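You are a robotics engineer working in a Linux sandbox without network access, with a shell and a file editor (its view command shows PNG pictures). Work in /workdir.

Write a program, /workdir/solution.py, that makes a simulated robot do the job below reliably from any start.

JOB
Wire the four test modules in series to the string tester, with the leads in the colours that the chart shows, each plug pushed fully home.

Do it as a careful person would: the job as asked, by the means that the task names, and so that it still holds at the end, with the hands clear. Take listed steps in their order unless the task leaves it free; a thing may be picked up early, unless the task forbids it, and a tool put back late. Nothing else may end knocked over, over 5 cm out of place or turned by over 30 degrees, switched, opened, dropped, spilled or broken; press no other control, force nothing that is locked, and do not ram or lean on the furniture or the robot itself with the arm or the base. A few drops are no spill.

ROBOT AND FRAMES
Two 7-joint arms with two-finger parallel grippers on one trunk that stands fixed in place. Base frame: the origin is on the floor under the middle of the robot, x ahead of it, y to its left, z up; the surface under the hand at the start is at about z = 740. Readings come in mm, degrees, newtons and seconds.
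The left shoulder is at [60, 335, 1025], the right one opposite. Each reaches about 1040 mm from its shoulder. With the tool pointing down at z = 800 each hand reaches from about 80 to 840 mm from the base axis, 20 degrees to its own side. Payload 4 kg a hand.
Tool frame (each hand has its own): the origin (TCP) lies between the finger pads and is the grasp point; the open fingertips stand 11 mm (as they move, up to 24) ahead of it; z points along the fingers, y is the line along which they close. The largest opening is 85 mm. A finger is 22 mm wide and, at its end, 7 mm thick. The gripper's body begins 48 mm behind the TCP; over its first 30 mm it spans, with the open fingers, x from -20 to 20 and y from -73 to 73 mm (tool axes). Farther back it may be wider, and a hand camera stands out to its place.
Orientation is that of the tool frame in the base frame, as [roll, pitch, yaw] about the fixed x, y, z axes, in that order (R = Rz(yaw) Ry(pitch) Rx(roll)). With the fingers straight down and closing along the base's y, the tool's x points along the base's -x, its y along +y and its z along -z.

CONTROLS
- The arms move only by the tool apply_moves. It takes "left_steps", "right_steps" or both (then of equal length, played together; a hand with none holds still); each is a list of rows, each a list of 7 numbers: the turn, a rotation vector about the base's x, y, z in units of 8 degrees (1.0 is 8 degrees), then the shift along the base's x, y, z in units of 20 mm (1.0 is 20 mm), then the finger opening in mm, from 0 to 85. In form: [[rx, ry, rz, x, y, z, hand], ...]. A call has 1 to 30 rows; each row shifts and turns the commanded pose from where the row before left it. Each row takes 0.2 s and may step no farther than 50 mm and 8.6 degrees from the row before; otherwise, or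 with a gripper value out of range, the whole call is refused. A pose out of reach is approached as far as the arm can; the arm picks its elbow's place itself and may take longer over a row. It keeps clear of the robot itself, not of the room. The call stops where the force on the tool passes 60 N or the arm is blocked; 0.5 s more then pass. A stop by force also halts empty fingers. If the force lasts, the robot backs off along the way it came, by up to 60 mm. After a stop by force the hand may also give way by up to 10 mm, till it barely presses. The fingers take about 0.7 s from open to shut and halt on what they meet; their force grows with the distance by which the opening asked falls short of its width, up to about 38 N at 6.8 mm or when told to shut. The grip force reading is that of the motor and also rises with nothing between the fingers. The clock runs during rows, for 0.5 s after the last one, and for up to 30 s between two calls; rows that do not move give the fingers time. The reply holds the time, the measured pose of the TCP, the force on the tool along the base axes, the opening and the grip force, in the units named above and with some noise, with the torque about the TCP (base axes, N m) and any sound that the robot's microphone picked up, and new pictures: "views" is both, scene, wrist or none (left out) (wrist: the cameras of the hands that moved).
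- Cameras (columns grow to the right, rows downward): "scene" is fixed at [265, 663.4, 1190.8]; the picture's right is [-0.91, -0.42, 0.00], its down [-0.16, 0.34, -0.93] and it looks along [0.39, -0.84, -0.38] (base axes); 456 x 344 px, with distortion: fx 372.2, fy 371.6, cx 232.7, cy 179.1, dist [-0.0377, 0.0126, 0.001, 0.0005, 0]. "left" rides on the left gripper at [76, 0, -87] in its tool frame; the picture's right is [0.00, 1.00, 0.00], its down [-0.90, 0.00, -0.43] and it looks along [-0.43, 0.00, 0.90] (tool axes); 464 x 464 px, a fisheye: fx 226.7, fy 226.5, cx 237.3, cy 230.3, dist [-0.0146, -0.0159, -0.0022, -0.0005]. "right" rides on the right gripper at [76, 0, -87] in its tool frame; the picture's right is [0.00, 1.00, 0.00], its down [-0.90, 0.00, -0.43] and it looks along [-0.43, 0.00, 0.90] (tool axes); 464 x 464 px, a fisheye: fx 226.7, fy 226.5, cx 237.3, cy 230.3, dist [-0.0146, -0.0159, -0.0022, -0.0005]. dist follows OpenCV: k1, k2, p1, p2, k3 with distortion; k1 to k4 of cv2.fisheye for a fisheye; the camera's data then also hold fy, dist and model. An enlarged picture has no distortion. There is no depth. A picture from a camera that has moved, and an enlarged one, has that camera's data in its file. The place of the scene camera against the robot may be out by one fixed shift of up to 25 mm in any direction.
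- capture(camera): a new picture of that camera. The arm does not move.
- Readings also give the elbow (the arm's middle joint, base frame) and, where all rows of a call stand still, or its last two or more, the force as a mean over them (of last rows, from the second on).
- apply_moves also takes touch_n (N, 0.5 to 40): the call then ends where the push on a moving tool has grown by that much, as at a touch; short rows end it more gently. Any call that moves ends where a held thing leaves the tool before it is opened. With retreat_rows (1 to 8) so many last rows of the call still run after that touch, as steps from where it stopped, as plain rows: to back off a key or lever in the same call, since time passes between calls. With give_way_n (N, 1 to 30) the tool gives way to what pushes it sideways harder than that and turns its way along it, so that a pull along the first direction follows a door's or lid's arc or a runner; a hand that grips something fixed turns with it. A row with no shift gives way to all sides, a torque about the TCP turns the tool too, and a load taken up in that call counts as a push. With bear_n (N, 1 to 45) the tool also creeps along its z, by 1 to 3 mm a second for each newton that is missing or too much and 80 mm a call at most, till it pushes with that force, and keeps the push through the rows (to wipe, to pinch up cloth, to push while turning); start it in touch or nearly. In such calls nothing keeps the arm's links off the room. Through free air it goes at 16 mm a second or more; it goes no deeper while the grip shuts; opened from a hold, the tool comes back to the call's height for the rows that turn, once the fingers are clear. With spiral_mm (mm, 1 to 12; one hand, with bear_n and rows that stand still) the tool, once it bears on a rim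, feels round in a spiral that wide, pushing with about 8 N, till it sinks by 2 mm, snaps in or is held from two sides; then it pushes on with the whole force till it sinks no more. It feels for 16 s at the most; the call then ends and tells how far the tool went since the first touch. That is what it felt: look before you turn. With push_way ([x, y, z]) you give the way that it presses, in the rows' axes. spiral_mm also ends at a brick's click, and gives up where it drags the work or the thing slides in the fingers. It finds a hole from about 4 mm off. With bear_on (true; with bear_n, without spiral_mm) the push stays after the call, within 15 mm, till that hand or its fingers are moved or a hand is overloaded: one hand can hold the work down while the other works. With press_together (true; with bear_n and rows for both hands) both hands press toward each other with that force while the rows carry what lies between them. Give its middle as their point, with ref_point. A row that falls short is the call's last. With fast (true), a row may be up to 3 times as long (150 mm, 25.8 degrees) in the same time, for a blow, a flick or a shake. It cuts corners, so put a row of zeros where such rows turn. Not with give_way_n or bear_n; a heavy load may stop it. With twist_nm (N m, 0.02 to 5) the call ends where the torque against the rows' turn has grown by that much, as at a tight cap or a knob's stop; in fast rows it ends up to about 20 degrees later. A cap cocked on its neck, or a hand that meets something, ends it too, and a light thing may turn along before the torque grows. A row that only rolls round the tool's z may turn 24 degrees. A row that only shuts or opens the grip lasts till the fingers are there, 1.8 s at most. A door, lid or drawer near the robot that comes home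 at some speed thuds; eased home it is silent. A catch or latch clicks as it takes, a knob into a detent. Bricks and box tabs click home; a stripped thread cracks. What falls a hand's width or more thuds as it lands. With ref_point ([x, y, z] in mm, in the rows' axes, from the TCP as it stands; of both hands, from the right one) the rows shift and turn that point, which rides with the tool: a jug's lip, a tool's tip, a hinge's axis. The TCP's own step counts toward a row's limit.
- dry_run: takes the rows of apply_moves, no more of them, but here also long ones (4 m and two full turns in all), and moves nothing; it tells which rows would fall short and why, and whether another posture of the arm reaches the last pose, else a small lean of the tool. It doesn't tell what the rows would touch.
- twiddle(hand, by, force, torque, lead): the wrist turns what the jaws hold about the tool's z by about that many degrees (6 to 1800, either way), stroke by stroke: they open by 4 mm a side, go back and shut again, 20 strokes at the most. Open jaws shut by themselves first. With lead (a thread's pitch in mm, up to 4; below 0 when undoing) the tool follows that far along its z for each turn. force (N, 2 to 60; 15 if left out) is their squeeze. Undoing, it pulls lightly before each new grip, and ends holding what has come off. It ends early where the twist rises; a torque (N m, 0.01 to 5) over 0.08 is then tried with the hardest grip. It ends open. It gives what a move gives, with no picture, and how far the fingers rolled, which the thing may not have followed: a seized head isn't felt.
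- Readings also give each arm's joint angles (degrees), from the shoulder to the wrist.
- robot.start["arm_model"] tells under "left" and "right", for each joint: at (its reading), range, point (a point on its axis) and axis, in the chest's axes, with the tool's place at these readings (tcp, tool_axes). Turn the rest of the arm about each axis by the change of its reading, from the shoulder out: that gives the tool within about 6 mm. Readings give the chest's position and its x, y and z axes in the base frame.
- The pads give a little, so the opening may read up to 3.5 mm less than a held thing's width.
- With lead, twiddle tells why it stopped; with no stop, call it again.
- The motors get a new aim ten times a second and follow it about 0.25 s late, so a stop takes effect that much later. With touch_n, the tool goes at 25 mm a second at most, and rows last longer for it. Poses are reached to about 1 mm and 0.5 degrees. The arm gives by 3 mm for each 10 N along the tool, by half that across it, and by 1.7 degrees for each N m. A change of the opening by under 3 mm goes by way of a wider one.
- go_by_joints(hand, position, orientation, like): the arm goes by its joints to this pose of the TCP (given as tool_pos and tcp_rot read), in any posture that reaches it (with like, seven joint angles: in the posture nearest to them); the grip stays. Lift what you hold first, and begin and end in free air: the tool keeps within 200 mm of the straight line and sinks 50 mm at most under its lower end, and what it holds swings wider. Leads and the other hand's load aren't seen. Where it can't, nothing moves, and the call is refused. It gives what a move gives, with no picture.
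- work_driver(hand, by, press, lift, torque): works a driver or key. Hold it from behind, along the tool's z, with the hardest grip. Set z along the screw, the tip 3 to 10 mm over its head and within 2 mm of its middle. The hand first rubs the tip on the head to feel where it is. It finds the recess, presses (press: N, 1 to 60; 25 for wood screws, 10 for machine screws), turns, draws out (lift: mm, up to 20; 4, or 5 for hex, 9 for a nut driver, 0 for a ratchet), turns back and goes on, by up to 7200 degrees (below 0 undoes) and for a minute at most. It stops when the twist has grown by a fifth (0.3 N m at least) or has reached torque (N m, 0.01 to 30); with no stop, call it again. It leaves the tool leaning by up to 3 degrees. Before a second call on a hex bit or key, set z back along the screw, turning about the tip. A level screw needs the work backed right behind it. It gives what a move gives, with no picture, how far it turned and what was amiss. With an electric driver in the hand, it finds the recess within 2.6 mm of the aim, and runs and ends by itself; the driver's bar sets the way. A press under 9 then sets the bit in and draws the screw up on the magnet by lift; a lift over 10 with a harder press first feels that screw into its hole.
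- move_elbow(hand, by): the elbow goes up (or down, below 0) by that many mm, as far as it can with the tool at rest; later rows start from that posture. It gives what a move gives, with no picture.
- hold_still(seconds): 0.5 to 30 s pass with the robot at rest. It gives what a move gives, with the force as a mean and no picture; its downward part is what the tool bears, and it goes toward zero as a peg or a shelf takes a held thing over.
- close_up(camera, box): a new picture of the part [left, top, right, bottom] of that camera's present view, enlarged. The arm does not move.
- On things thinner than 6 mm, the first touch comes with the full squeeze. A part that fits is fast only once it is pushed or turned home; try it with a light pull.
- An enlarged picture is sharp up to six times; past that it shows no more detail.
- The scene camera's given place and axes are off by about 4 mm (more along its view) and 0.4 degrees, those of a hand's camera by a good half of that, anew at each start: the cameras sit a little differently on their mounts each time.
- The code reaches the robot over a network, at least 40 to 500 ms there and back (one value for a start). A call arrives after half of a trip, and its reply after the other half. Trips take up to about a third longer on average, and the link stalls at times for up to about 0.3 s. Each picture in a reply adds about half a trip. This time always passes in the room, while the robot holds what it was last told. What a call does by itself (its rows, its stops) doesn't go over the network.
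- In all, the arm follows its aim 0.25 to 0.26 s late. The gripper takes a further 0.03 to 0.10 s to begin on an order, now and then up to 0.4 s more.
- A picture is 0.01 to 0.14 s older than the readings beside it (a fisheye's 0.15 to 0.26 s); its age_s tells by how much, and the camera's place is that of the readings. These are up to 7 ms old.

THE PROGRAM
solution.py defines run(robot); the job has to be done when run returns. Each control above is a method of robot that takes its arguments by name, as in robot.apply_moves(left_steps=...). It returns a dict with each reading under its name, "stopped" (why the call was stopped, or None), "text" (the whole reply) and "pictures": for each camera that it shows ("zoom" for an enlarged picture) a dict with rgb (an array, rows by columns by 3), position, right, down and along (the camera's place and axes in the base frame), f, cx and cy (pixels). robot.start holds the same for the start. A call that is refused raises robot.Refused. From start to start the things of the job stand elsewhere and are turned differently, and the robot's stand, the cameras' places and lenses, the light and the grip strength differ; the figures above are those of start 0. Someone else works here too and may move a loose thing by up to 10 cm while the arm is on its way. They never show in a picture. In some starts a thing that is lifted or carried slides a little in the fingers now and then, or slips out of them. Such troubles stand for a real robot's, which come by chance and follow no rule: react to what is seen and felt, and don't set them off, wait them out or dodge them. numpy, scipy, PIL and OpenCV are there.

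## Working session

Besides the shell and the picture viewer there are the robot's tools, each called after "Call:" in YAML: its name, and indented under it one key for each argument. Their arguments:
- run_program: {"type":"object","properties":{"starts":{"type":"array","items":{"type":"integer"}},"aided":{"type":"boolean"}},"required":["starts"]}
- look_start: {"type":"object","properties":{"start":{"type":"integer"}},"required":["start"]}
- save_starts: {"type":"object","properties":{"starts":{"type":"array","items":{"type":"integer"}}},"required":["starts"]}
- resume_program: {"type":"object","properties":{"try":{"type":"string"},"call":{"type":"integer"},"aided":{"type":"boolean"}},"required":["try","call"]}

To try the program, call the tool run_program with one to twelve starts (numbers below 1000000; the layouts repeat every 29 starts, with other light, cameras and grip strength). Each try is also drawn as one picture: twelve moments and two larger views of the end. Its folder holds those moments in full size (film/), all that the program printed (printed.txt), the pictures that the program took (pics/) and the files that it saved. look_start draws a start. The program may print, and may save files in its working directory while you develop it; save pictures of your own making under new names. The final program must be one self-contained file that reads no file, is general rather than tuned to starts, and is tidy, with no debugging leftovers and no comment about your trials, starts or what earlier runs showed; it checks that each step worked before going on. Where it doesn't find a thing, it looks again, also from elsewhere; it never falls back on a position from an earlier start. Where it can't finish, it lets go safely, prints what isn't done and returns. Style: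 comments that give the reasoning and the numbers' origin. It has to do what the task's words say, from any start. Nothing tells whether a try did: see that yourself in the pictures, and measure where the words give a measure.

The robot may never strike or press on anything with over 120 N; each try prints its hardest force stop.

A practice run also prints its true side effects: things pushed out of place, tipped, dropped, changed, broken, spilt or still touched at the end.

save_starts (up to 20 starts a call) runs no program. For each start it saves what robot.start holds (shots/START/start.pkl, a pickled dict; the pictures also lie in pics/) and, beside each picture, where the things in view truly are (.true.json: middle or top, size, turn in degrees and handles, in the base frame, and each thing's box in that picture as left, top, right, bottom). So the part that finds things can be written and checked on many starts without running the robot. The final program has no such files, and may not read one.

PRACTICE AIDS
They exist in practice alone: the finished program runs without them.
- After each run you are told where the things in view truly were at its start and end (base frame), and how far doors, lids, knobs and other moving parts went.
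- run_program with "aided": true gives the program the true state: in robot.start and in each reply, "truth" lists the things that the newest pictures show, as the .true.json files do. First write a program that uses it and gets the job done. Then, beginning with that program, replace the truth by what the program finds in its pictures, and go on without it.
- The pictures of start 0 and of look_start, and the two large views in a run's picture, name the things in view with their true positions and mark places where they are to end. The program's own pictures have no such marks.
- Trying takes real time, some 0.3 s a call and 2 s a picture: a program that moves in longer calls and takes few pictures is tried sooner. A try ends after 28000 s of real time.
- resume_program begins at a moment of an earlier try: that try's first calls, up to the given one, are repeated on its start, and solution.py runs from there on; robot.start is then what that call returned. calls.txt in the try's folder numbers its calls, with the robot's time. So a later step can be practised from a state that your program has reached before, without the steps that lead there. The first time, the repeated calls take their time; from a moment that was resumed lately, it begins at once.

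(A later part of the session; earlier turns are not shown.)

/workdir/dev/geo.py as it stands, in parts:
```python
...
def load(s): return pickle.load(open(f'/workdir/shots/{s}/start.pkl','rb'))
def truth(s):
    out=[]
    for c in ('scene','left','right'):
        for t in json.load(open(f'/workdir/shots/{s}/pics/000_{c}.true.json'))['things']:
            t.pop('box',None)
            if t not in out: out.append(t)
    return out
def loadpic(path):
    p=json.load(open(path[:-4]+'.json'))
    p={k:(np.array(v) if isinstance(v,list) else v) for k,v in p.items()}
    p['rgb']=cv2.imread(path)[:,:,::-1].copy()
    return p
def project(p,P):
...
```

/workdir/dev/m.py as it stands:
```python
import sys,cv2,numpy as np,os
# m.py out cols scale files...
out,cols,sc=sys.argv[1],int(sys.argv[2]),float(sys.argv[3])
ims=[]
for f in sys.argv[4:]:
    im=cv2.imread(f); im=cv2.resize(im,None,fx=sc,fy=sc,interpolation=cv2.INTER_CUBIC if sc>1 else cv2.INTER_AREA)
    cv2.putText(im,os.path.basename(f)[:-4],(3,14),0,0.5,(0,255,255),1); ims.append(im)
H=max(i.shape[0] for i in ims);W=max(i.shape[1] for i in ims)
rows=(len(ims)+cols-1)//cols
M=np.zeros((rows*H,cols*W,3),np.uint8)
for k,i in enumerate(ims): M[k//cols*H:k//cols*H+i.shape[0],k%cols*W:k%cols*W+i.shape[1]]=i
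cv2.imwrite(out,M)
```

View /workdir/view/a.png

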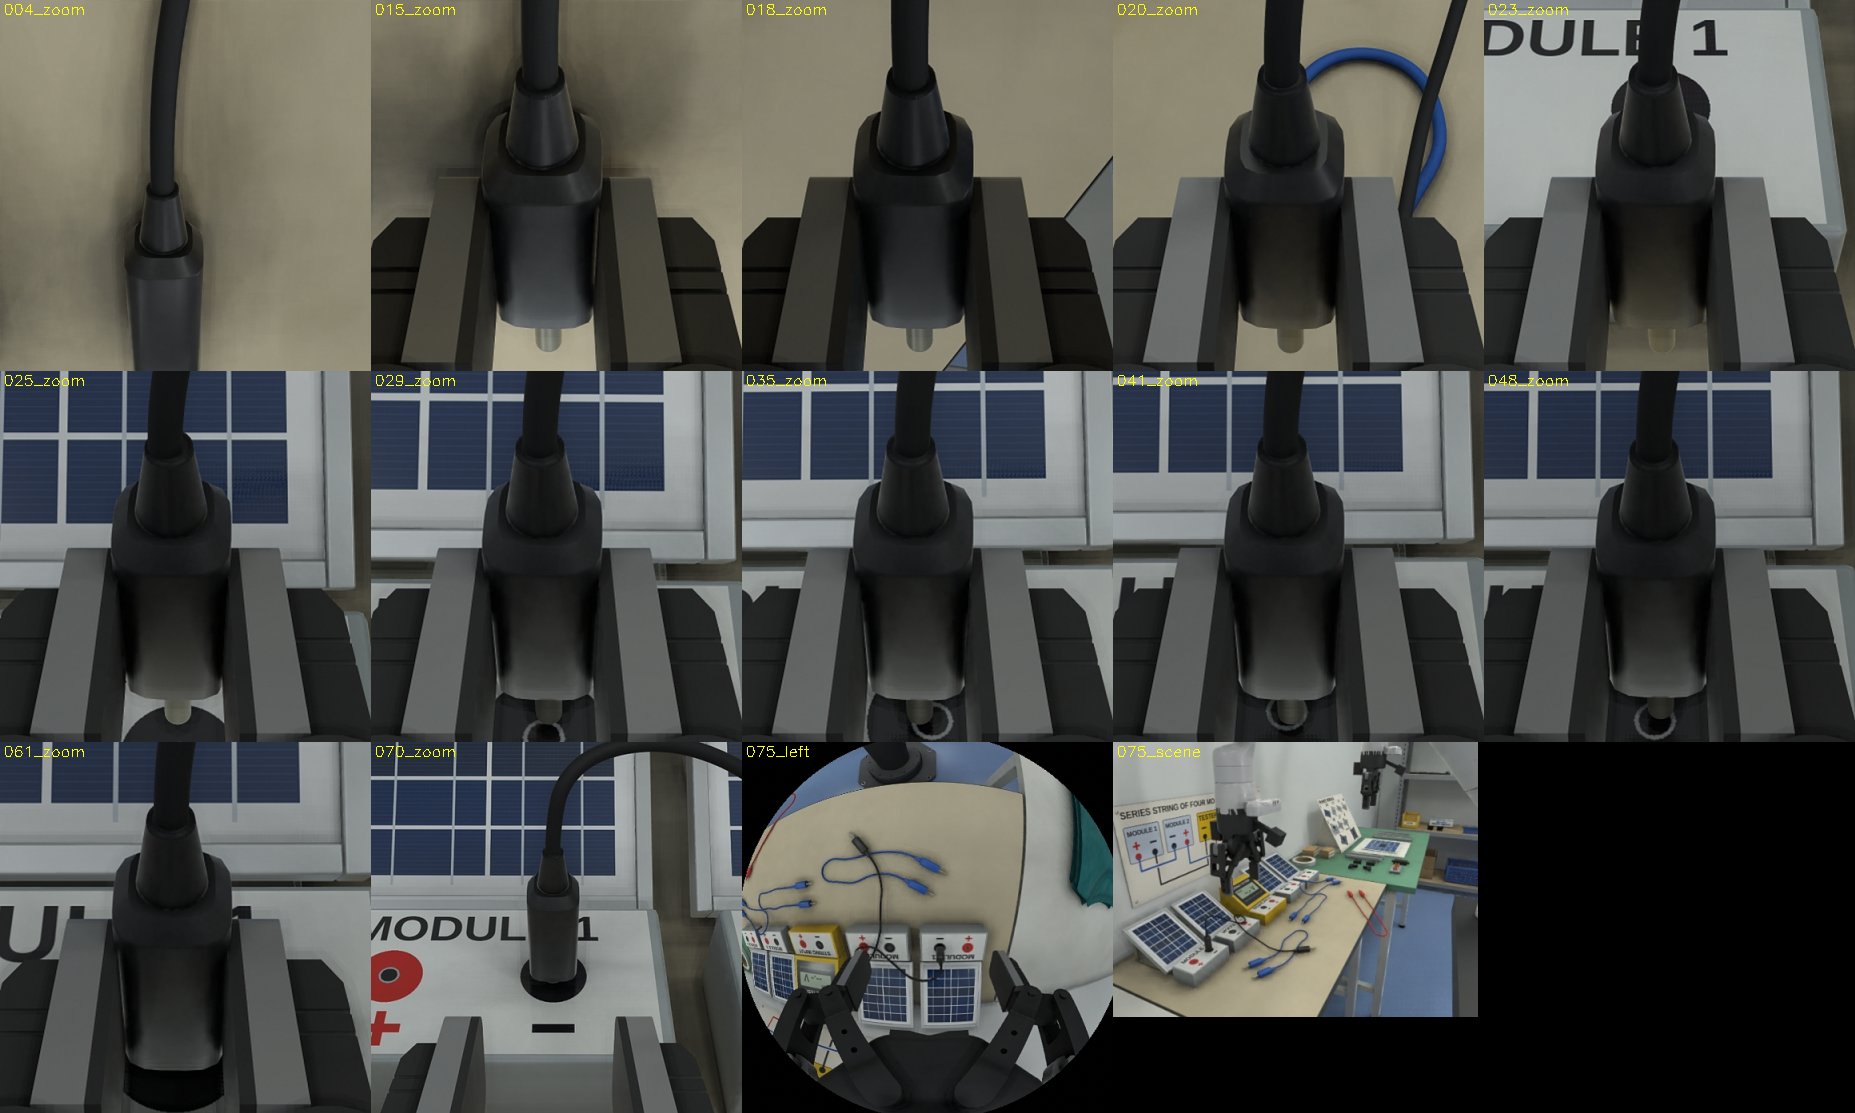

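```bash
cd /workdir; python3 dev/m.py view/a.png 2 2 runs/006_start0/pics/018_zoom.png runs/004_start0/pics/010_zoom.png
```

```text
(no output)
```

View /workdir/view/a.png

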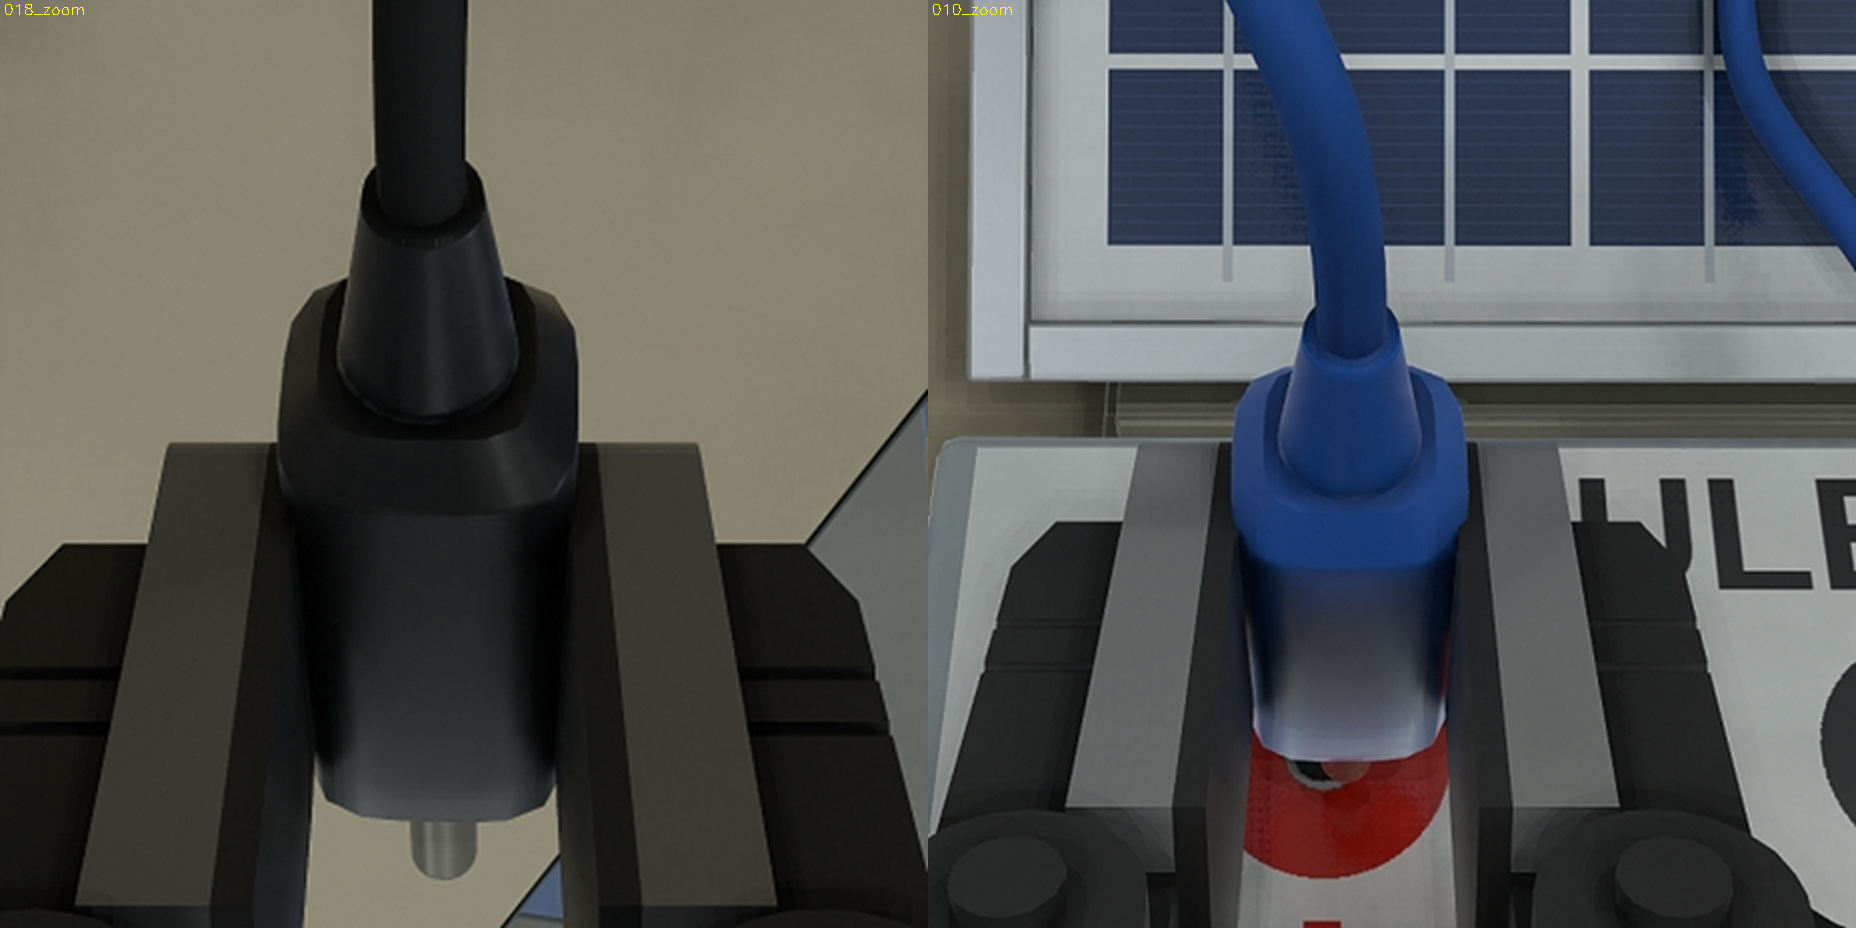

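```bash
cd /workdir; python3 - <<'E'
import sys; sys.path.insert(0,'dev')
from geo import *
np.set_printoptions(precision=2,suppress=True,linewidth=220)
for s in range(0,29,2):
    d=load(s); T=truth(s)
    for c in ('left','right'):
        p=d['pictures'][c]; im=cv2.GaussianBlur(p['rgb'].astype(np.float32),(0,0),0.7)
        def col(P):
            u,v=project(p,np.array(P,float)); return im[int(round(v)),int(round(u))].astype(int)
        o=p['position']; X=697 if s in(0,2,3,4,5,8,12,13,14,18,19,21,23) else 747
        tab=np.median([col([x,o[1]+y,740]) for x in range(X-270,X-50,20) for y in range(-100,100,20)],axis=0)
        pl={}
        for t in T:
            if 'plug' in t['name'] and abs(t['centre'][1]-o[1])<220: pl[t['name'][:3]]=col(np.array(t['centre'])+[0,0,4])
        cell=np.median([col([x,o[1]+y,760+(x-X-34)*.72]) for x in range(X+50,X+130,10) for y in range(-40,40,10)],axis=0)
        floor=np.median([col([x,o[1]+y,0]) for x in range(200,400,20) for y in range(-200,200,20)],axis=0)
        print(s,c[0],'tab',tab.astype(int),'cell',cell.astype(int),'floor',floor.astype(int),*[f'{k} {v}' for k,v in pl.items()])
E
```

```text
0 l tab [148 142 121] cell [74 82 84] floor [66 78 93] bla [42 43 40] blu [ 37  68 124]
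0 r tab [171 163 142] cell [89 95 99] floor [ 83 101 130] red [180  67  62] blu [ 59  93 166]
2 l tab [148 140 120] cell [101 109 118] floor [ 74  88 108] bla [43 44 43] blu [ 44  73 135]
2 r tab [132 119  98] cell [73 73 77] floor [65 76 94] red [128  44  38] blu [ 49  65 101]
4 l tab [130 122 104] cell [53 58 72] floor [55 65 82] bla [50 50 49] blu [ 33  56 104]
4 r tab [152 149 131] cell [ 70  81 101] floor [ 72  90 119] red [158  53  49] blu [ 47  77 140]
6 l tab [145 140 119] cell [75 85 99] floor [58 71 90] bla [42 43 43] blu [ 49  71 116]
6 r tab [126 115  95] cell [49 56 70] floor [59 69 86] red [140  46  41] blu [ 44  66 113]
8 l tab [136 130 108] cell [62 68 80] floor [ 69  82 103] bla [43 43 42] blu [ 49  71 121]
8 r tab [152 138 112] cell [71 78 80] floor [64 76 95] red [160  56  51] blu [ 47  72 125]
10 l tab [122 111  91] cell [47 53 67] floor [56 64 81] bla [34 33 31] blu [36 55 98]
10 r tab [167 154 133] cell [136 141 151] floor [ 70  83 104] red [140  54  63] blu [ 60  89 150]
12 l tab [162 147 115] cell [71 76 87] floor [68 77 88] bla [64 61 55] blu [ 46  71 121]
12 r tab [135 124 100] cell [107 108 108] floor [68 80 97] red [142  48  42] blu [ 41  66 115]
14 l tab [150 135 110] cell [86 87 97] floor [71 80 97] bla [44 43 42] blu [ 42  68 122]
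14 r tab [155 140 112] cell [62 65 72] floor [66 75 90] red [151  52  44] blu [ 49  76 131]
16 l tab [122 118 107] cell [51 60 80] floor [53 65 90] bla [40 41 42] blu [ 40  59 105]
16 r tab [123 123 113] cell [48 60 85] floor [54 70 96] red [123  54  51] blu [ 48  71 124]
18 l tab [147 139 122] cell [56 65 87] floor [57 67 88] bla [43 43 45] blu [ 46  68 119]
18 r tab [152 142 122] cell [64 67 88] floor [ 65  77 100] red [148  52  48] blu [ 48  70 120]
20 l tab [148 138 114] cell [57 66 80] floor [67 78 96] bla [71 67 59] blu [ 62  78 119]
20 r tab [150 141 118] cell [65 74 89] floor [66 79 99] red [147  50  44] blu [46 46 47]
22 l tab [154 135 112] cell [66 68 85] floor [ 81  90 111] bla [46 43 41] blu [ 52  71 115]
22 r tab [126 114  94] cell [54 61 75] floor [59 69 87] red [134  41  37] blu [ 36  59 105]
24 l tab [157 142 112] cell [87 88 87] floor [65 72 83] bla [51 50 47] blu [ 56  74 109]
24 r tab [179 167 136] cell [79 85 97] floor [73 84 99] red [175  78  76] blu [ 53  85 142]
26 l tab [140 142 128] cell [50 62 84] floor [59 75 99] bla [41 44 47] blu [ 55  77 126]
26 r tab [150 146 125] cell [67 78 95] floor [ 69  85 109] red [134  54  48] blu [ 54  77 123]
28 l tab [158 150 132] cell [72 77 96] floor [ 78  93 119] bla [62 62 64] blu [ 52  81 146]
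28 r tab [140 133 116] cell [57 67 88] floor [56 67 86] red [133  40  37] blu [ 39  64 115]
```

```bash
mkdir -p /workdir/src; cd /workdir; cat > src/a_head.py <<'E'
"""Wire four test modules in series to the string tester.

A plug lies flat and has to go in upright.  It is gripped with the fingers at 66 degrees to its
pin, so the hand leans 24 degrees to pick it up and 66 degrees, towards the robot, to push it in.
Held like that, the hand's own camera looks along the plug and sees both the pin and the socket.

Lengths are in mm and places in the base frame.  Sizes of the things were measured in enlarged
pictures; those of the hand and the cameras come from the robot's description.
"""
import itertools

import cv2
import numpy as np
from scipy.ndimage import map_coordinates
from scipy.optimize import least_squares
from scipy.spatial.transform import Rotation

HANDS = ("left", "right")
UP = np.array([0.0, 0.0, 1.0])

# The wall chart: (colour of the lead, one socket, the other socket).
CHART = (("blue", "module 1 +", "module 2 -"),
         ("blue", "module 2 +", "module 3 -"),
         ("blue", "module 3 +", "module 4 -"),
         ("black", "module 1 -", "tester -"),
         ("red", "tester +", "module 4 +"))

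# The units are bolted down in one row; this is how far each stands to the left of the tester.
UNITS = {"module 1": 295.0, "module 2": 155.0, "tester": 0.0, "module 3": -155.0, "module 4": -295.0}
SOCKET_PITCH = 50.0     # between the two sockets of a unit
DISC_RADIUS = 10.0      # the red (+) or black (-) disc round each hole
BOX_HEIGHT = 35.0       # of the sockets above the bench
BENCH_Z = 740.0         # from the robot's description; refined from the sockets

# A plug, along its axis from its middle: the pin's tip, the body's front, the boot's end.
TIP, FRONT, BOOT_END = 30.5, 14.5, -30.5
HALF_WIDTH = 7.0        # the body is a rounded square of 14 mm
# Its parts as rings: (place on the axis, half width, exponent of the superellipse).
PLUG_PARTS = {"body": ((FRONT, 7.0, 4), (-15.5, 7.0, 4), (-18.5, 5.2, 4)),
              "boot": ((-18.5, 4.2, 2), (BOOT_END, 2.6, 2)),
              "pin": ((FRONT, 2.0, 2), (TIP - 1.0, 2.0, 2), (TIP, 1.2, 2)),
              "cable": ((BOOT_END, 2.3, 2), (BOOT_END - 15.0, 3.0, 2))}


class Failed(Exception):
    """A step did not work; the text says which."""


def unit(v):
    v = np.asarray(v, float)
    return v / np.maximum(np.linalg.norm(v, axis=-1, keepdims=True), 1e-9)


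def turn(axis, degrees):
    return Rotation.from_rotvec(unit(axis) * np.radians(degrees)).as_matrix()


def rotvec(matrix):
    return Rotation.from_matrix(matrix).as_rotvec()


def frame_along(axis, up=UP):
    """Axes (as columns) whose x is `axis` and whose z is as near to `up` as can be."""
    x = unit(axis)
    y = np.cross(up, x)
    y = unit(y if np.linalg.norm(y) > 1e-3 else np.cross([1.0, 0.0, 0.0], x))
    return np.column_stack([x, y, np.cross(x, y)])


def hand_axes(bearing, lean):
    """Tool axes with the camera on the side `bearing` (degrees from the base's x), and the hand
    leaning to that side by `lean` degrees from straight down."""
    return turn(UP, bearing) @ turn([0, 1, 0], lean) @ np.diag([1.0, -1.0, -1.0])


class Pose:
    """A place and three axes (columns); `a @ b` is the pose b, given in a, in a's parent frame."""

    def __init__(self, at, axes):
        self.at, self.axes = np.array(at, float), np.array(axes, float)

    def __matmul__(self, other):
        return Pose(self.place(other.at), self.axes @ other.axes)

    def inverse(self):
        return Pose(-self.axes.T @ self.at, self.axes.T)

    def place(self, points):
        return np.asarray(points, float) @ self.axes.T + self.at

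    def local(self, points):
        return (np.asarray(points, float) - self.at) @ self.axes

    def shifted(self, by):
        return Pose(self.at + by, self.axes)

    def nudged(self, step):
        """Shifted by step[:3] and turned by the rotation vector step[3:], both in its own axes."""
        return self @ Pose(step[:3], Rotation.from_rotvec(step[3:]).as_matrix())

E
cat > src/b_vision.py <<'E'

# ---------------------------------------------------------------------------------- pictures

BENCH_RGB = np.array([150.0, 140.0, 118.0])     # pictures are balanced so that the bench has this


class View:
    """One picture of a hand's camera.  `eye` holds that camera's mounting error and colour gains."""

    def __init__(self, picture, eye):
        axes = np.column_stack([picture["right"], picture["down"], picture["along"]])
        self.given = Pose(picture["position"], Rotation.from_matrix(axes).as_matrix())
        self.pose = self.given.nudged(eye["mount"])
        self.focal = np.array([picture["f"], picture.get("fy", picture["f"])])
        self.centre = np.array([picture["cx"], picture["cy"]])
        self.bend = picture["dist"] if picture.get("model") == "fisheye" else None
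        self.rgb = (np.asarray(picture["rgb"], float) * eye["gain"]).astype(np.float32)
        self.tints = {}

    def project(self, points):
        x, y, z = np.moveaxis(self.pose.local(points), -1, 0)
        if self.bend is None:
            scale = 1 / np.maximum(z, 1e-3)
        else:
            r = np.hypot(x, y) + 1e-9
            angle = np.arctan2(r, z)
            scale = angle * np.polyval([*self.bend[::-1], 1.0], angle ** 2) / r
        return np.stack([x * scale, y * scale], -1) * self.focal + self.centre

    def shows(self, points):
        """Whether points are in the picture and not behind the nearly shut fingers, which stand up
        to 4 degrees under the camera's axis, with their knuckles lower down at both sides."""
        x, y, z = np.moveaxis(self.pose.local(points), -1, 0)
        pixel = self.project(points)
        return ((pixel > 1).all(-1) & (pixel < np.array(self.rgb.shape[1::-1]) - 2).all(-1)
                & (np.hypot(x, y) < 1.8 * z) & (y < 0.06 * z + 0.5 * np.maximum(0, abs(x) - 0.25 * z)))

    def mm_per_pixel(self, point):
        return np.linalg.norm(point - self.pose.at) / self.focal[0]

    def tint(self, colour):
        """How like a plug of that colour each pixel is: about 0 on the bench and 1 on the plug."""
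        if colour not in self.tints:
            r, g, b = cv2.split(cv2.GaussianBlur(self.rgb, (0, 0), 0.6))
            if colour == "blue":
                tint = (np.minimum(b - r, 2 * (b - g)) / (b + r + 20) + 0.05) / 0.45
            elif colour == "red":
                tint = ((r - np.maximum(g, b)) / (r + g + 20) - 0.05) / 0.36
            else:
                # Dark, and not merely a dark blue or the beige of a shadow on the bench.
                top = np.maximum(np.maximum(r, g), b)
                tint = (130 - top) / 85 - 2 * np.maximum(0, abs(b - r) / (b + r + 20) - 0.05)
            self.tints[colour] = np.clip(tint, 0, 1.1)
        return self.tints[colour]

    def read(self, image, points):
        return read_pixels(image, self.project(points))


def read_pixels(image, pixels):
    if image.ndim == 3:
        return np.stack([read_pixels(layer, pixels) for layer in cv2.split(image)], -1)
    return map_coordinates(image, [pixels[..., 1], pixels[..., 0]], order=1, mode="nearest")


def grid(xs, ys, z):
    x, y = np.meshgrid(xs, ys, indexing="ij")
    return np.stack([x, y, np.full(x.shape, float(z))], -1)


def mosaic(views, colour, points):
    """The tint at the points, each from the view that sees it most steeply; and which are seen."""
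    tint, best = np.zeros(points.shape[:-1], np.float32), np.zeros(points.shape[:-1])
    for view in views:
        steep = unit(view.pose.at - points)[..., 2] * view.shows(points)
        better = steep > best
        tint[better] = view.read(view.tint(colour), points[better])
        best[better] = steep[better]
    return tint, best > 0


# ---------------------------------------------------------------------------------- plugs

def _patch(along, across):
    return np.array([(s, t) for s in along for t in across], float)


# What a plug looks like from the side: points (along, across) and what their tint counts for.
# A bare cable fills a third of the body and goes on past its front, so it scores about nothing.
PLUG_PATCHES = ((_patch(np.arange(-14, 12.1, 3.25), (-4.5, 4.5)), 0.6),
                (_patch(np.arange(-14, 12.1, 3.25), (0,)), 0.2),
                (_patch((-21, -25, -29, -33), (0,)), 0.2),
                (_patch(np.arange(-14, 12.1, 3.25), (-11, 11)), -0.5),
                (_patch((-24, -28), (-7, 7)), -0.2),
                (_patch((21, 25), (-4, 0, 4)), -0.3))
PLUG_POINTS = np.vstack([points for points, _ in PLUG_PATCHES])
PLUG_WEIGHTS = np.concatenate([np.full(len(points), w / len(points)) for points, w in PLUG_PATCHES])


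class Plug:
    """A plug as seen: its pose has x along the pin.  `score` is about 0.9 for a clear sight."""

    def __init__(self, colour, pose, score):
        self.colour, self.pose, self.score = colour, pose, score


def likeness(views, colour, centres, axes):
    """For plugs supposed at these centres along these axes, how well the views bear each out."""
    total, seen = 0.0, 0.0
    for view in views:
        side = unit(np.cross(axes, centres - view.pose.at))
        points = (centres[:, None] + PLUG_POINTS[:, :1] * axes[:, None]
                  + PLUG_POINTS[:, 1:] * side[:, None])
        shown = view.shows(centres + FRONT * axes) & view.shows(centres - FRONT * axes)
        total = total + shown * (view.read(view.tint(colour), points) @ PLUG_WEIGHTS)
        seen = seen + shown
    return total / np.maximum(seen, min(len(views), 2))


def spot_plugs(view, colour, points, cell):
    """Plugs in one view, taken to lie flat in the plane of a grid of points `cell` apart."""
    tint, seen = mosaic([view], colour, points)
    reach = int(40 / cell)
    bearings = np.radians(np.arange(0, 360, 15))
    scores = []
    for bearing in bearings:
        c, s = np.cos(bearing), np.sin(bearing)
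        cells = np.round(PLUG_POINTS @ [[c, s], [-s, c]] / cell).astype(int) + reach
        kernel = np.zeros((2 * reach + 1,) * 2, np.float32)
        np.add.at(kernel, tuple(cells.T), PLUG_WEIGHTS)
        scores.append(cv2.filter2D(tint, -1, kernel, borderType=cv2.BORDER_CONSTANT))
    best = np.max(scores, 0) * cv2.erode(seen.astype(np.uint8), np.ones((reach // 2,) * 2))
    peaks = np.argwhere((best > 0.4) & (best == cv2.dilate(best, np.ones((5, 5)))))
    plugs, rng = [], np.random.default_rng(0)
    for i, j in sorted(peaks, key=lambda ij: -best[tuple(ij)])[:16]:
        centre, bearing = points[i, j], bearings[np.argmax([score[i, j] for score in scores])]
        for spread in (1.0, 0.4):
            centres = centre + rng.normal(size=(120, 3)) * [1.5 * spread, 1.5 * spread, 0]
            angles = bearing + rng.normal(size=120) * 0.12 * spread
            axes = np.column_stack([np.cos(angles), np.sin(angles), 0 * angles])
            score = likeness([view], colour, centres, axes)
            top = np.argsort(-score)[:8]
            centre, bearing = centres[top].mean(0), angles[top].mean()
        axis = [np.cos(bearing), np.sin(bearing), 0]
        plugs.append(Plug(colour, Pose(centre, frame_along(axis)), score[top].mean()))
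    return distinct(plugs)


def distinct(plugs):
    """The best of each bunch of sightings that overlap, as two real plugs cannot."""
    kept = []
    for plug in sorted(plugs, key=lambda p: -p.score):
        if all((abs(other.pose.local(plug.pose.at)) > [30, 11, 14]).any() for other in kept):
            kept.append(plug)
    return kept


def _rings(part):
    angle = np.linspace(0, 2 * np.pi, 24, endpoint=False)
    round_ = np.column_stack([np.cos(angle), np.sin(angle)])
    return np.vstack([np.column_stack([np.full(24, s), r * np.sign(round_) * abs(round_) ** (2 / n)])
                      for s, r, n in part])


PLUG_RINGS = {name: _rings(part) for name, part in PLUG_PARTS.items()}


def outline(view, pose, parts):
    """Points of the plug (in its own frame) on its outline in a view, the outward normals there
    and the part that each belongs to."""
    hulls = {}
    for name, ring in PLUG_RINGS.items():
        pixels = view.project(pose.place(ring)).astype(np.float32)
        order = cv2.convexHull(pixels, returnPoints=False).ravel()
        hulls[name] = (ring[order], pixels[order])
    spacing = 1.2 / view.mm_per_pixel(pose.at)
    points, normals, names = [], [], []
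    for name in parts:
        ring, pixels = hulls[name]
        run = np.r_[0, np.cumsum(np.linalg.norm(np.roll(pixels, -1, 0) - pixels, axis=1))]
        for at in np.arange(0, run[-1], spacing):
            i = np.searchsorted(run, at, "right") - 1
            j, share = (i + 1) % len(ring), (at - run[i]) / (run[i + 1] - run[i])
            pixel = pixels[i] + share * (pixels[j] - pixels[i])
            if any(cv2.pointPolygonTest(hull, pixel.tolist(), True) > -0.4 * spacing
                   for other, (_, hull) in hulls.items() if other != name):
                continue
            normal = unit((pixels[j] - pixels[i])[::-1] * [1, -1])
            points.append(ring[i] + share * (ring[j] - ring[i]))
            normals.append(normal * np.sign(normal @ (pixel - pixels.mean(0))))
            names.append(name)
    return np.array(points), np.array(normals), np.array(names)


def find_edges(profiles, offsets):
    """Where each row of `profiles` (the strength of an edge at these offsets) peaks, and how high.
    Nearer peaks are favoured, so that the edges of neighbouring things count for less."""
    favoured = profiles * np.exp(-0.5 * (offsets / offsets[-1]) ** 2)
    rows, i = np.arange(len(profiles)), np.clip(favoured.argmax(1), 1, len(offsets) - 2)
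    low, mid, high = (profiles[rows, i + k] for k in (-1, 0, 1))
    between = np.clip(0.5 * (low - high) / np.minimum(low - 2 * mid + high, -1e-6), -1, 1)
    return offsets[i] + between * (offsets[1] - offsets[0]), mid


def tint_edges(view, colour, pose, reach):
    """Outline points, their normals, the pixels where the plug's tint really ends, and weights."""
    points, normals, _ = outline(view, pose, ("body", "boot"))
    scale = view.mm_per_pixel(pose.at)
    offsets = np.linspace(-1, 1, 21) * max(reach / scale, 1.5)
    pixels = view.project(pose.place(points))
    line = pixels[:, None] + offsets[:, None] * normals[:, None]
    step = normals[:, None] * max(1.0, 0.4 / scale)
    tint = view.tint(colour)
    shift, drop = find_edges(read_pixels(tint, line - step) - read_pixels(tint, line + step), offsets)
    weights = np.clip(drop / 0.3, 0, 1) * view.shows(pose.place(points))
    return points, normals, pixels + shift[:, None] * normals, weights


def fit_outline(views, pose, edges, slack, reaches):
    """Moves a plug's pose until its outline lies on the edges found in the views.

    `slack` is how far it may be off at the start (shifts, then turns, in its own axes).
    Gives the pose, the share of the outline that found an edge within 0.6 mm, and the spread
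    that is left in each of the six directions."""
    start, slack, step = pose, np.asarray(slack, float), np.zeros(6)
    for reach in reaches:
        found = [(view, *edges(view, start.nudged(step * slack), reach)) for view in views]

        def misses(step):
            moved = start.nudged(step * slack)
            return np.concatenate([((view.project(moved.place(points)) - pixels) * normals).sum(1)
                                   * view.mm_per_pixel(moved.at)
                                   for view, points, normals, pixels, _ in found])

        weights = np.concatenate([f[-1] for f in found])
        # An edge is good to about a pixel, and to the 0.4 mm by which a camera's place is known.
        noise = np.concatenate([np.full(len(f[1]), np.hypot(0.4, f[0].mm_per_pixel(pose.at)))
                                for f in found])
        for _ in range(3):
            miss = misses(step)
            slope = np.column_stack([(misses(step + 1e-3 * e) - miss) / 1e-3 for e in np.eye(6)])
            trust = weights / noise ** 2 / (1 + (miss / (0.3 * reach)) ** 2) ** 2
            normal = slope.T @ (slope * trust[:, None]) + np.eye(6)
            step = step - np.linalg.solve(normal, slope.T @ (miss * trust) + step)
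    hits = (abs(misses(step)) < np.maximum(0.6, noise)) & (weights > 0.4)
    return (start.nudged(step * slack), hits.sum() / max(1, (weights > 0).sum()),
            slack * np.sqrt(np.diag(np.linalg.inv(normal))))

E
cat > dev/lib.py <<'E'
import sys,glob,json,pickle,re,os
sys.path.insert(0,'/workdir/dev')
for f in sorted(glob.glob('/workdir/src/[a-y]_*.py')): exec(compile(open(f).read(),f,'exec'))
from geo import load,truth,loadpic
np.set_printoptions(precision=2,suppress=True,linewidth=200)
def eye0(): return {'mount':np.zeros(6),'gain':np.ones(3)}
def draw(view,poses,sc=2,parts=('body','boot','pin')):
    im=cv2.resize(np.clip(view.rgb,0,255).astype(np.uint8)[:,:,::-1],None,fx=sc,fy=sc,interpolation=cv2.INTER_CUBIC)
    for pose in poses:
        pts,_,_=outline(view,pose,parts)
        for u,v in (view.project(pose.place(pts))+.5)*sc-.5: cv2.circle(im,(int(u*8),int(v*8)),9,(0,255,0),-1,cv2.LINE_AA,3)
    return im
E
cat > dev/t1.py <<'E'
from lib import *
import time
good=[];bad=[];err=[]
for s in range(29):
    d=load(s); T=truth(s)
    X=697 if s in(0,2,3,4,5,8,12,13,14,18,19,21,23) else 747
    for h in HANDS:
        e=eye0(); v=View(d['pictures'][h],e)
        g=grid(np.arange(X-270,X-50,10),v.pose.at[1]+np.arange(-100,100,10),740)
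        e['gain']=BENCH_RGB/np.median(v.read(v.rgb,g).reshape(-1,3),0); v=View(d['pictures'][h],e)
        pts=grid(np.arange(X-310,X-20,2.),v.pose.at[1]+np.arange(-260,260,2.),747)
        for col in ('blue','red','black'):
            t0=time.time();P=spot_plugs(v,col,pts,2.);dt=time.time()-t0
            tt=[np.array(t['centre']) for t in T if t['name']==col+' banana plug']
            for p in P:
                dd=min(np.linalg.norm(t-p.pose.at) for t in tt)
                if dd<9: good.append((p.score,s,h,col)); err.append(dd)
                else: bad.append((p.score,s,h,col,p.pose.at,dd))
            for t in tt:
                if abs(t[1]-v.pose.at[1])<230 and v.shows(t+[25,0,0]) and not any(np.linalg.norm(t-p.pose.at)<9 for p in P): print('missed',s,h,col,t)
print(dt,len(good),np.percentile([g[0] for g in good],[0,1,5,25,50]),np.percentile(err,[50,90,100]))
print(sorted(good)[:10])
for b in sorted(bad,key=lambda b:-b[0])[:25]: print(b)
E
cd dev; python3 t1.py
```

```text
0.06142711639404297 248 [0.49 0.54 0.66 0.79 0.84] [3.3  6.41 8.97]
[(np.float64(0.4908998025293638), 5, 'right', 'blue'), (np.float64(0.5281862365325777), 18, 'right', 'blue'), (np.float64(0.5288160765853579), 14, 'right', 'blue'), (np.float64(0.5458945466223062), 24, 'right', 'blue'), (np.float64(0.6045845553900386), 2, 'left', 'blue'), (np.float64(0.6258786146778486), 19, 'left', 'blue'), (np.float64(0.6279473639489273), 22, 'right', 'blue'), (np.float64(0.6284393099763597), 20, 'left', 'blue'), (np.float64(0.6370095917527527), 19, 'left', 'blue'), (np.float64(0.6396739799714396), 7, 'left', 'blue')]
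(np.float64(0.7041111530224236), 7, 'right', 'blue', array([ 608.69, -385.64,  747.  ]), np.float64(10.195020339158889))
(np.float64(0.6954688025084225), 2, 'right', 'blue', array([551.96, -52.67, 747.  ]), np.float64(9.71656765581906))
(np.float64(0.6512478961053603), 17, 'left', 'blue', array([608.75, 125.22, 747.  ]), np.float64(9.06203960684023))
(np.float64(0.6088118189521488), 17, 'right', 'blue', array([610.12, 124.85, 747.  ]), np.float64(9.188815352757992))
(np.float64(0.5166677751254711), 6, 'right', 'blue', array([641.94, -79.75, 747.  ]), np.float64(9.293384615805705))
(np.float64(0.5046683183010928), 22, 'right', 'blue', array([ 595.18, -234.58,  747.  ]), np.float64(20.014773500879816))
(np.float64(0.49715352535620494), 10, 'left', 'blue', array([669.43,  51.9 , 747.  ]), np.float64(25.50974865086128))
(np.float64(0.49696575666764853), 4, 'right', 'black', array([578.01,  61.23, 747.  ]), np.float64(230.65400179746285))
(np.float64(0.4949132510277915), 9, 'right', 'red', array([ 583.4 , -115.97,  747.  ]), np.float64(20.488759353538153))
(np.float64(0.48137441924752944), 7, 'left', 'black', array([448.  ,  75.01, 747.  ]), np.float64(114.12061215029443))
(np.float64(0.481186398854172), 10, 'left', 'black', array([448.52,  52.44, 747.  ]), np.float64(224.41818638146862))
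(np.float64(0.47799025996651945), 24, 'right', 'black', array([ 446.89, -406.93,  747.  ]), np.float64(611.2462324146204))
(np.float64(0.4743774564826758), 7, 'left', 'black', array([456.33,  20.3 , 747.  ]), np.float64(158.57524253199324))
(np.float64(0.4742680028705055), 24, 'right', 'black', array([446.02,  88.26, 747.  ]), np.float64(125.89986533857461))
(np.float64(0.47400270486664847), 8, 'right', 'black', array([392.27,  87.38, 747.  ]), np.float64(263.6111169429902))
(np.float64(0.473934183038202), 4, 'right', 'black', array([398.29,  16.45, 747.  ]), np.float64(251.48923481662248))
(np.float64(0.4706317059506495), 1, 'right', 'black', array([ 447.18, -410.53,  747.  ]), np.float64(739.3793289234806))
(np.float64(0.4644293981630148), 6, 'right', 'black', array([453.32, -76.85, 747.  ]), np.float64(233.73329266748235))
(np.float64(0.4640410768440297), 25, 'right', 'blue', array([ 440.14, -364.19,  747.  ]), np.float64(212.74980048310084))
(np.float64(0.460527902261587), 0, 'right', 'black', array([ 436.52, -477.51,  747.  ]), np.float64(579.5950754407634))
(np.float64(0.458643921226394), 17, 'right', 'black', array([ 446.38, -361.51,  747.  ]), np.float64(653.4119856301561))
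(np.float64(0.4565982418936781), 0, 'left', 'black', array([528.24,  43.23, 747.  ]), np.float64(72.61283004696705))
(np.float64(0.45649407988642754), 27, 'left', 'black', array([447.9 ,  71.27, 747.  ]), np.float64(183.6765848953882))
(np.float64(0.45532107418791085), 19, 'right', 'black', array([ 398.6 , -452.41,  747.  ]), np.float64(691.6215771474922))
(np.float64(0.4541197868669971), 5, 'right', 'blue', array([ 393.43, -310.41,  747.  ]), np.float64(209.1384206508271))
```

```bash
cd /workdir/dev; cat > t2.py <<'E'
from lib import *
import time
P='/workdir/runs/003_start0/pics/'
vs=[View(loadpic(P+f),eye0()) for f in ('004_zoom.png','002_zoom.png','009_left.png')]
pose=Pose([596,180,747],frame_along([.5,.87,0]))
t0=time.time()
p,sh,sp=fit_outline(vs,pose,lambda v,p,r:tint_edges(v,'blue',p,r),[5,5,5,.3,.2,.2],[4,2,1,1])
print(p.at,p.axes,sh,sp,time.time()-t0)
ims=[draw(vs[0],[p])]
P='/workdir/runs/006_start0/pics/'
v=View(loadpic(P+'018_zoom.png'),eye0())
tool=Pose([475.5,94,827.5],hand_axes(np.degrees(np.arctan2(27,-9))+180,24))
pose=Pose([472.5,102,747+58.2],frame_along([-9,27,0]))
p,sh,sp=fit_outline([v],pose,lambda v,p,r:tint_edges(v,'black',p,r),[3,3,3,.05,.05,.05],[4,2,1,1,.5])
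print(pose.local(p.at),np.degrees(rotvec(pose.axes.T@p.axes)),sh,sp)
ims.append(draw(v,[p]))
cv2.imwrite('/workdir/view/a.png',np.hstack(ims))
E
python3 t2.py
```

```text
[594.46 180.49 744.12] [[ 0.48 -0.88 -0.03]
 [ 0.88  0.48  0.  ]
 [ 0.01 -0.03  1.  ]] 0.874251497005988 [0.25 0.18 0.34 0.04 0.03 0.01] 0.04205584526062012
[-0.32 -0.86 -0.88] [ 0.22 -0.    0.36] 1.0 [1.67 0.36 1.49 0.05 0.04 0.02]
```

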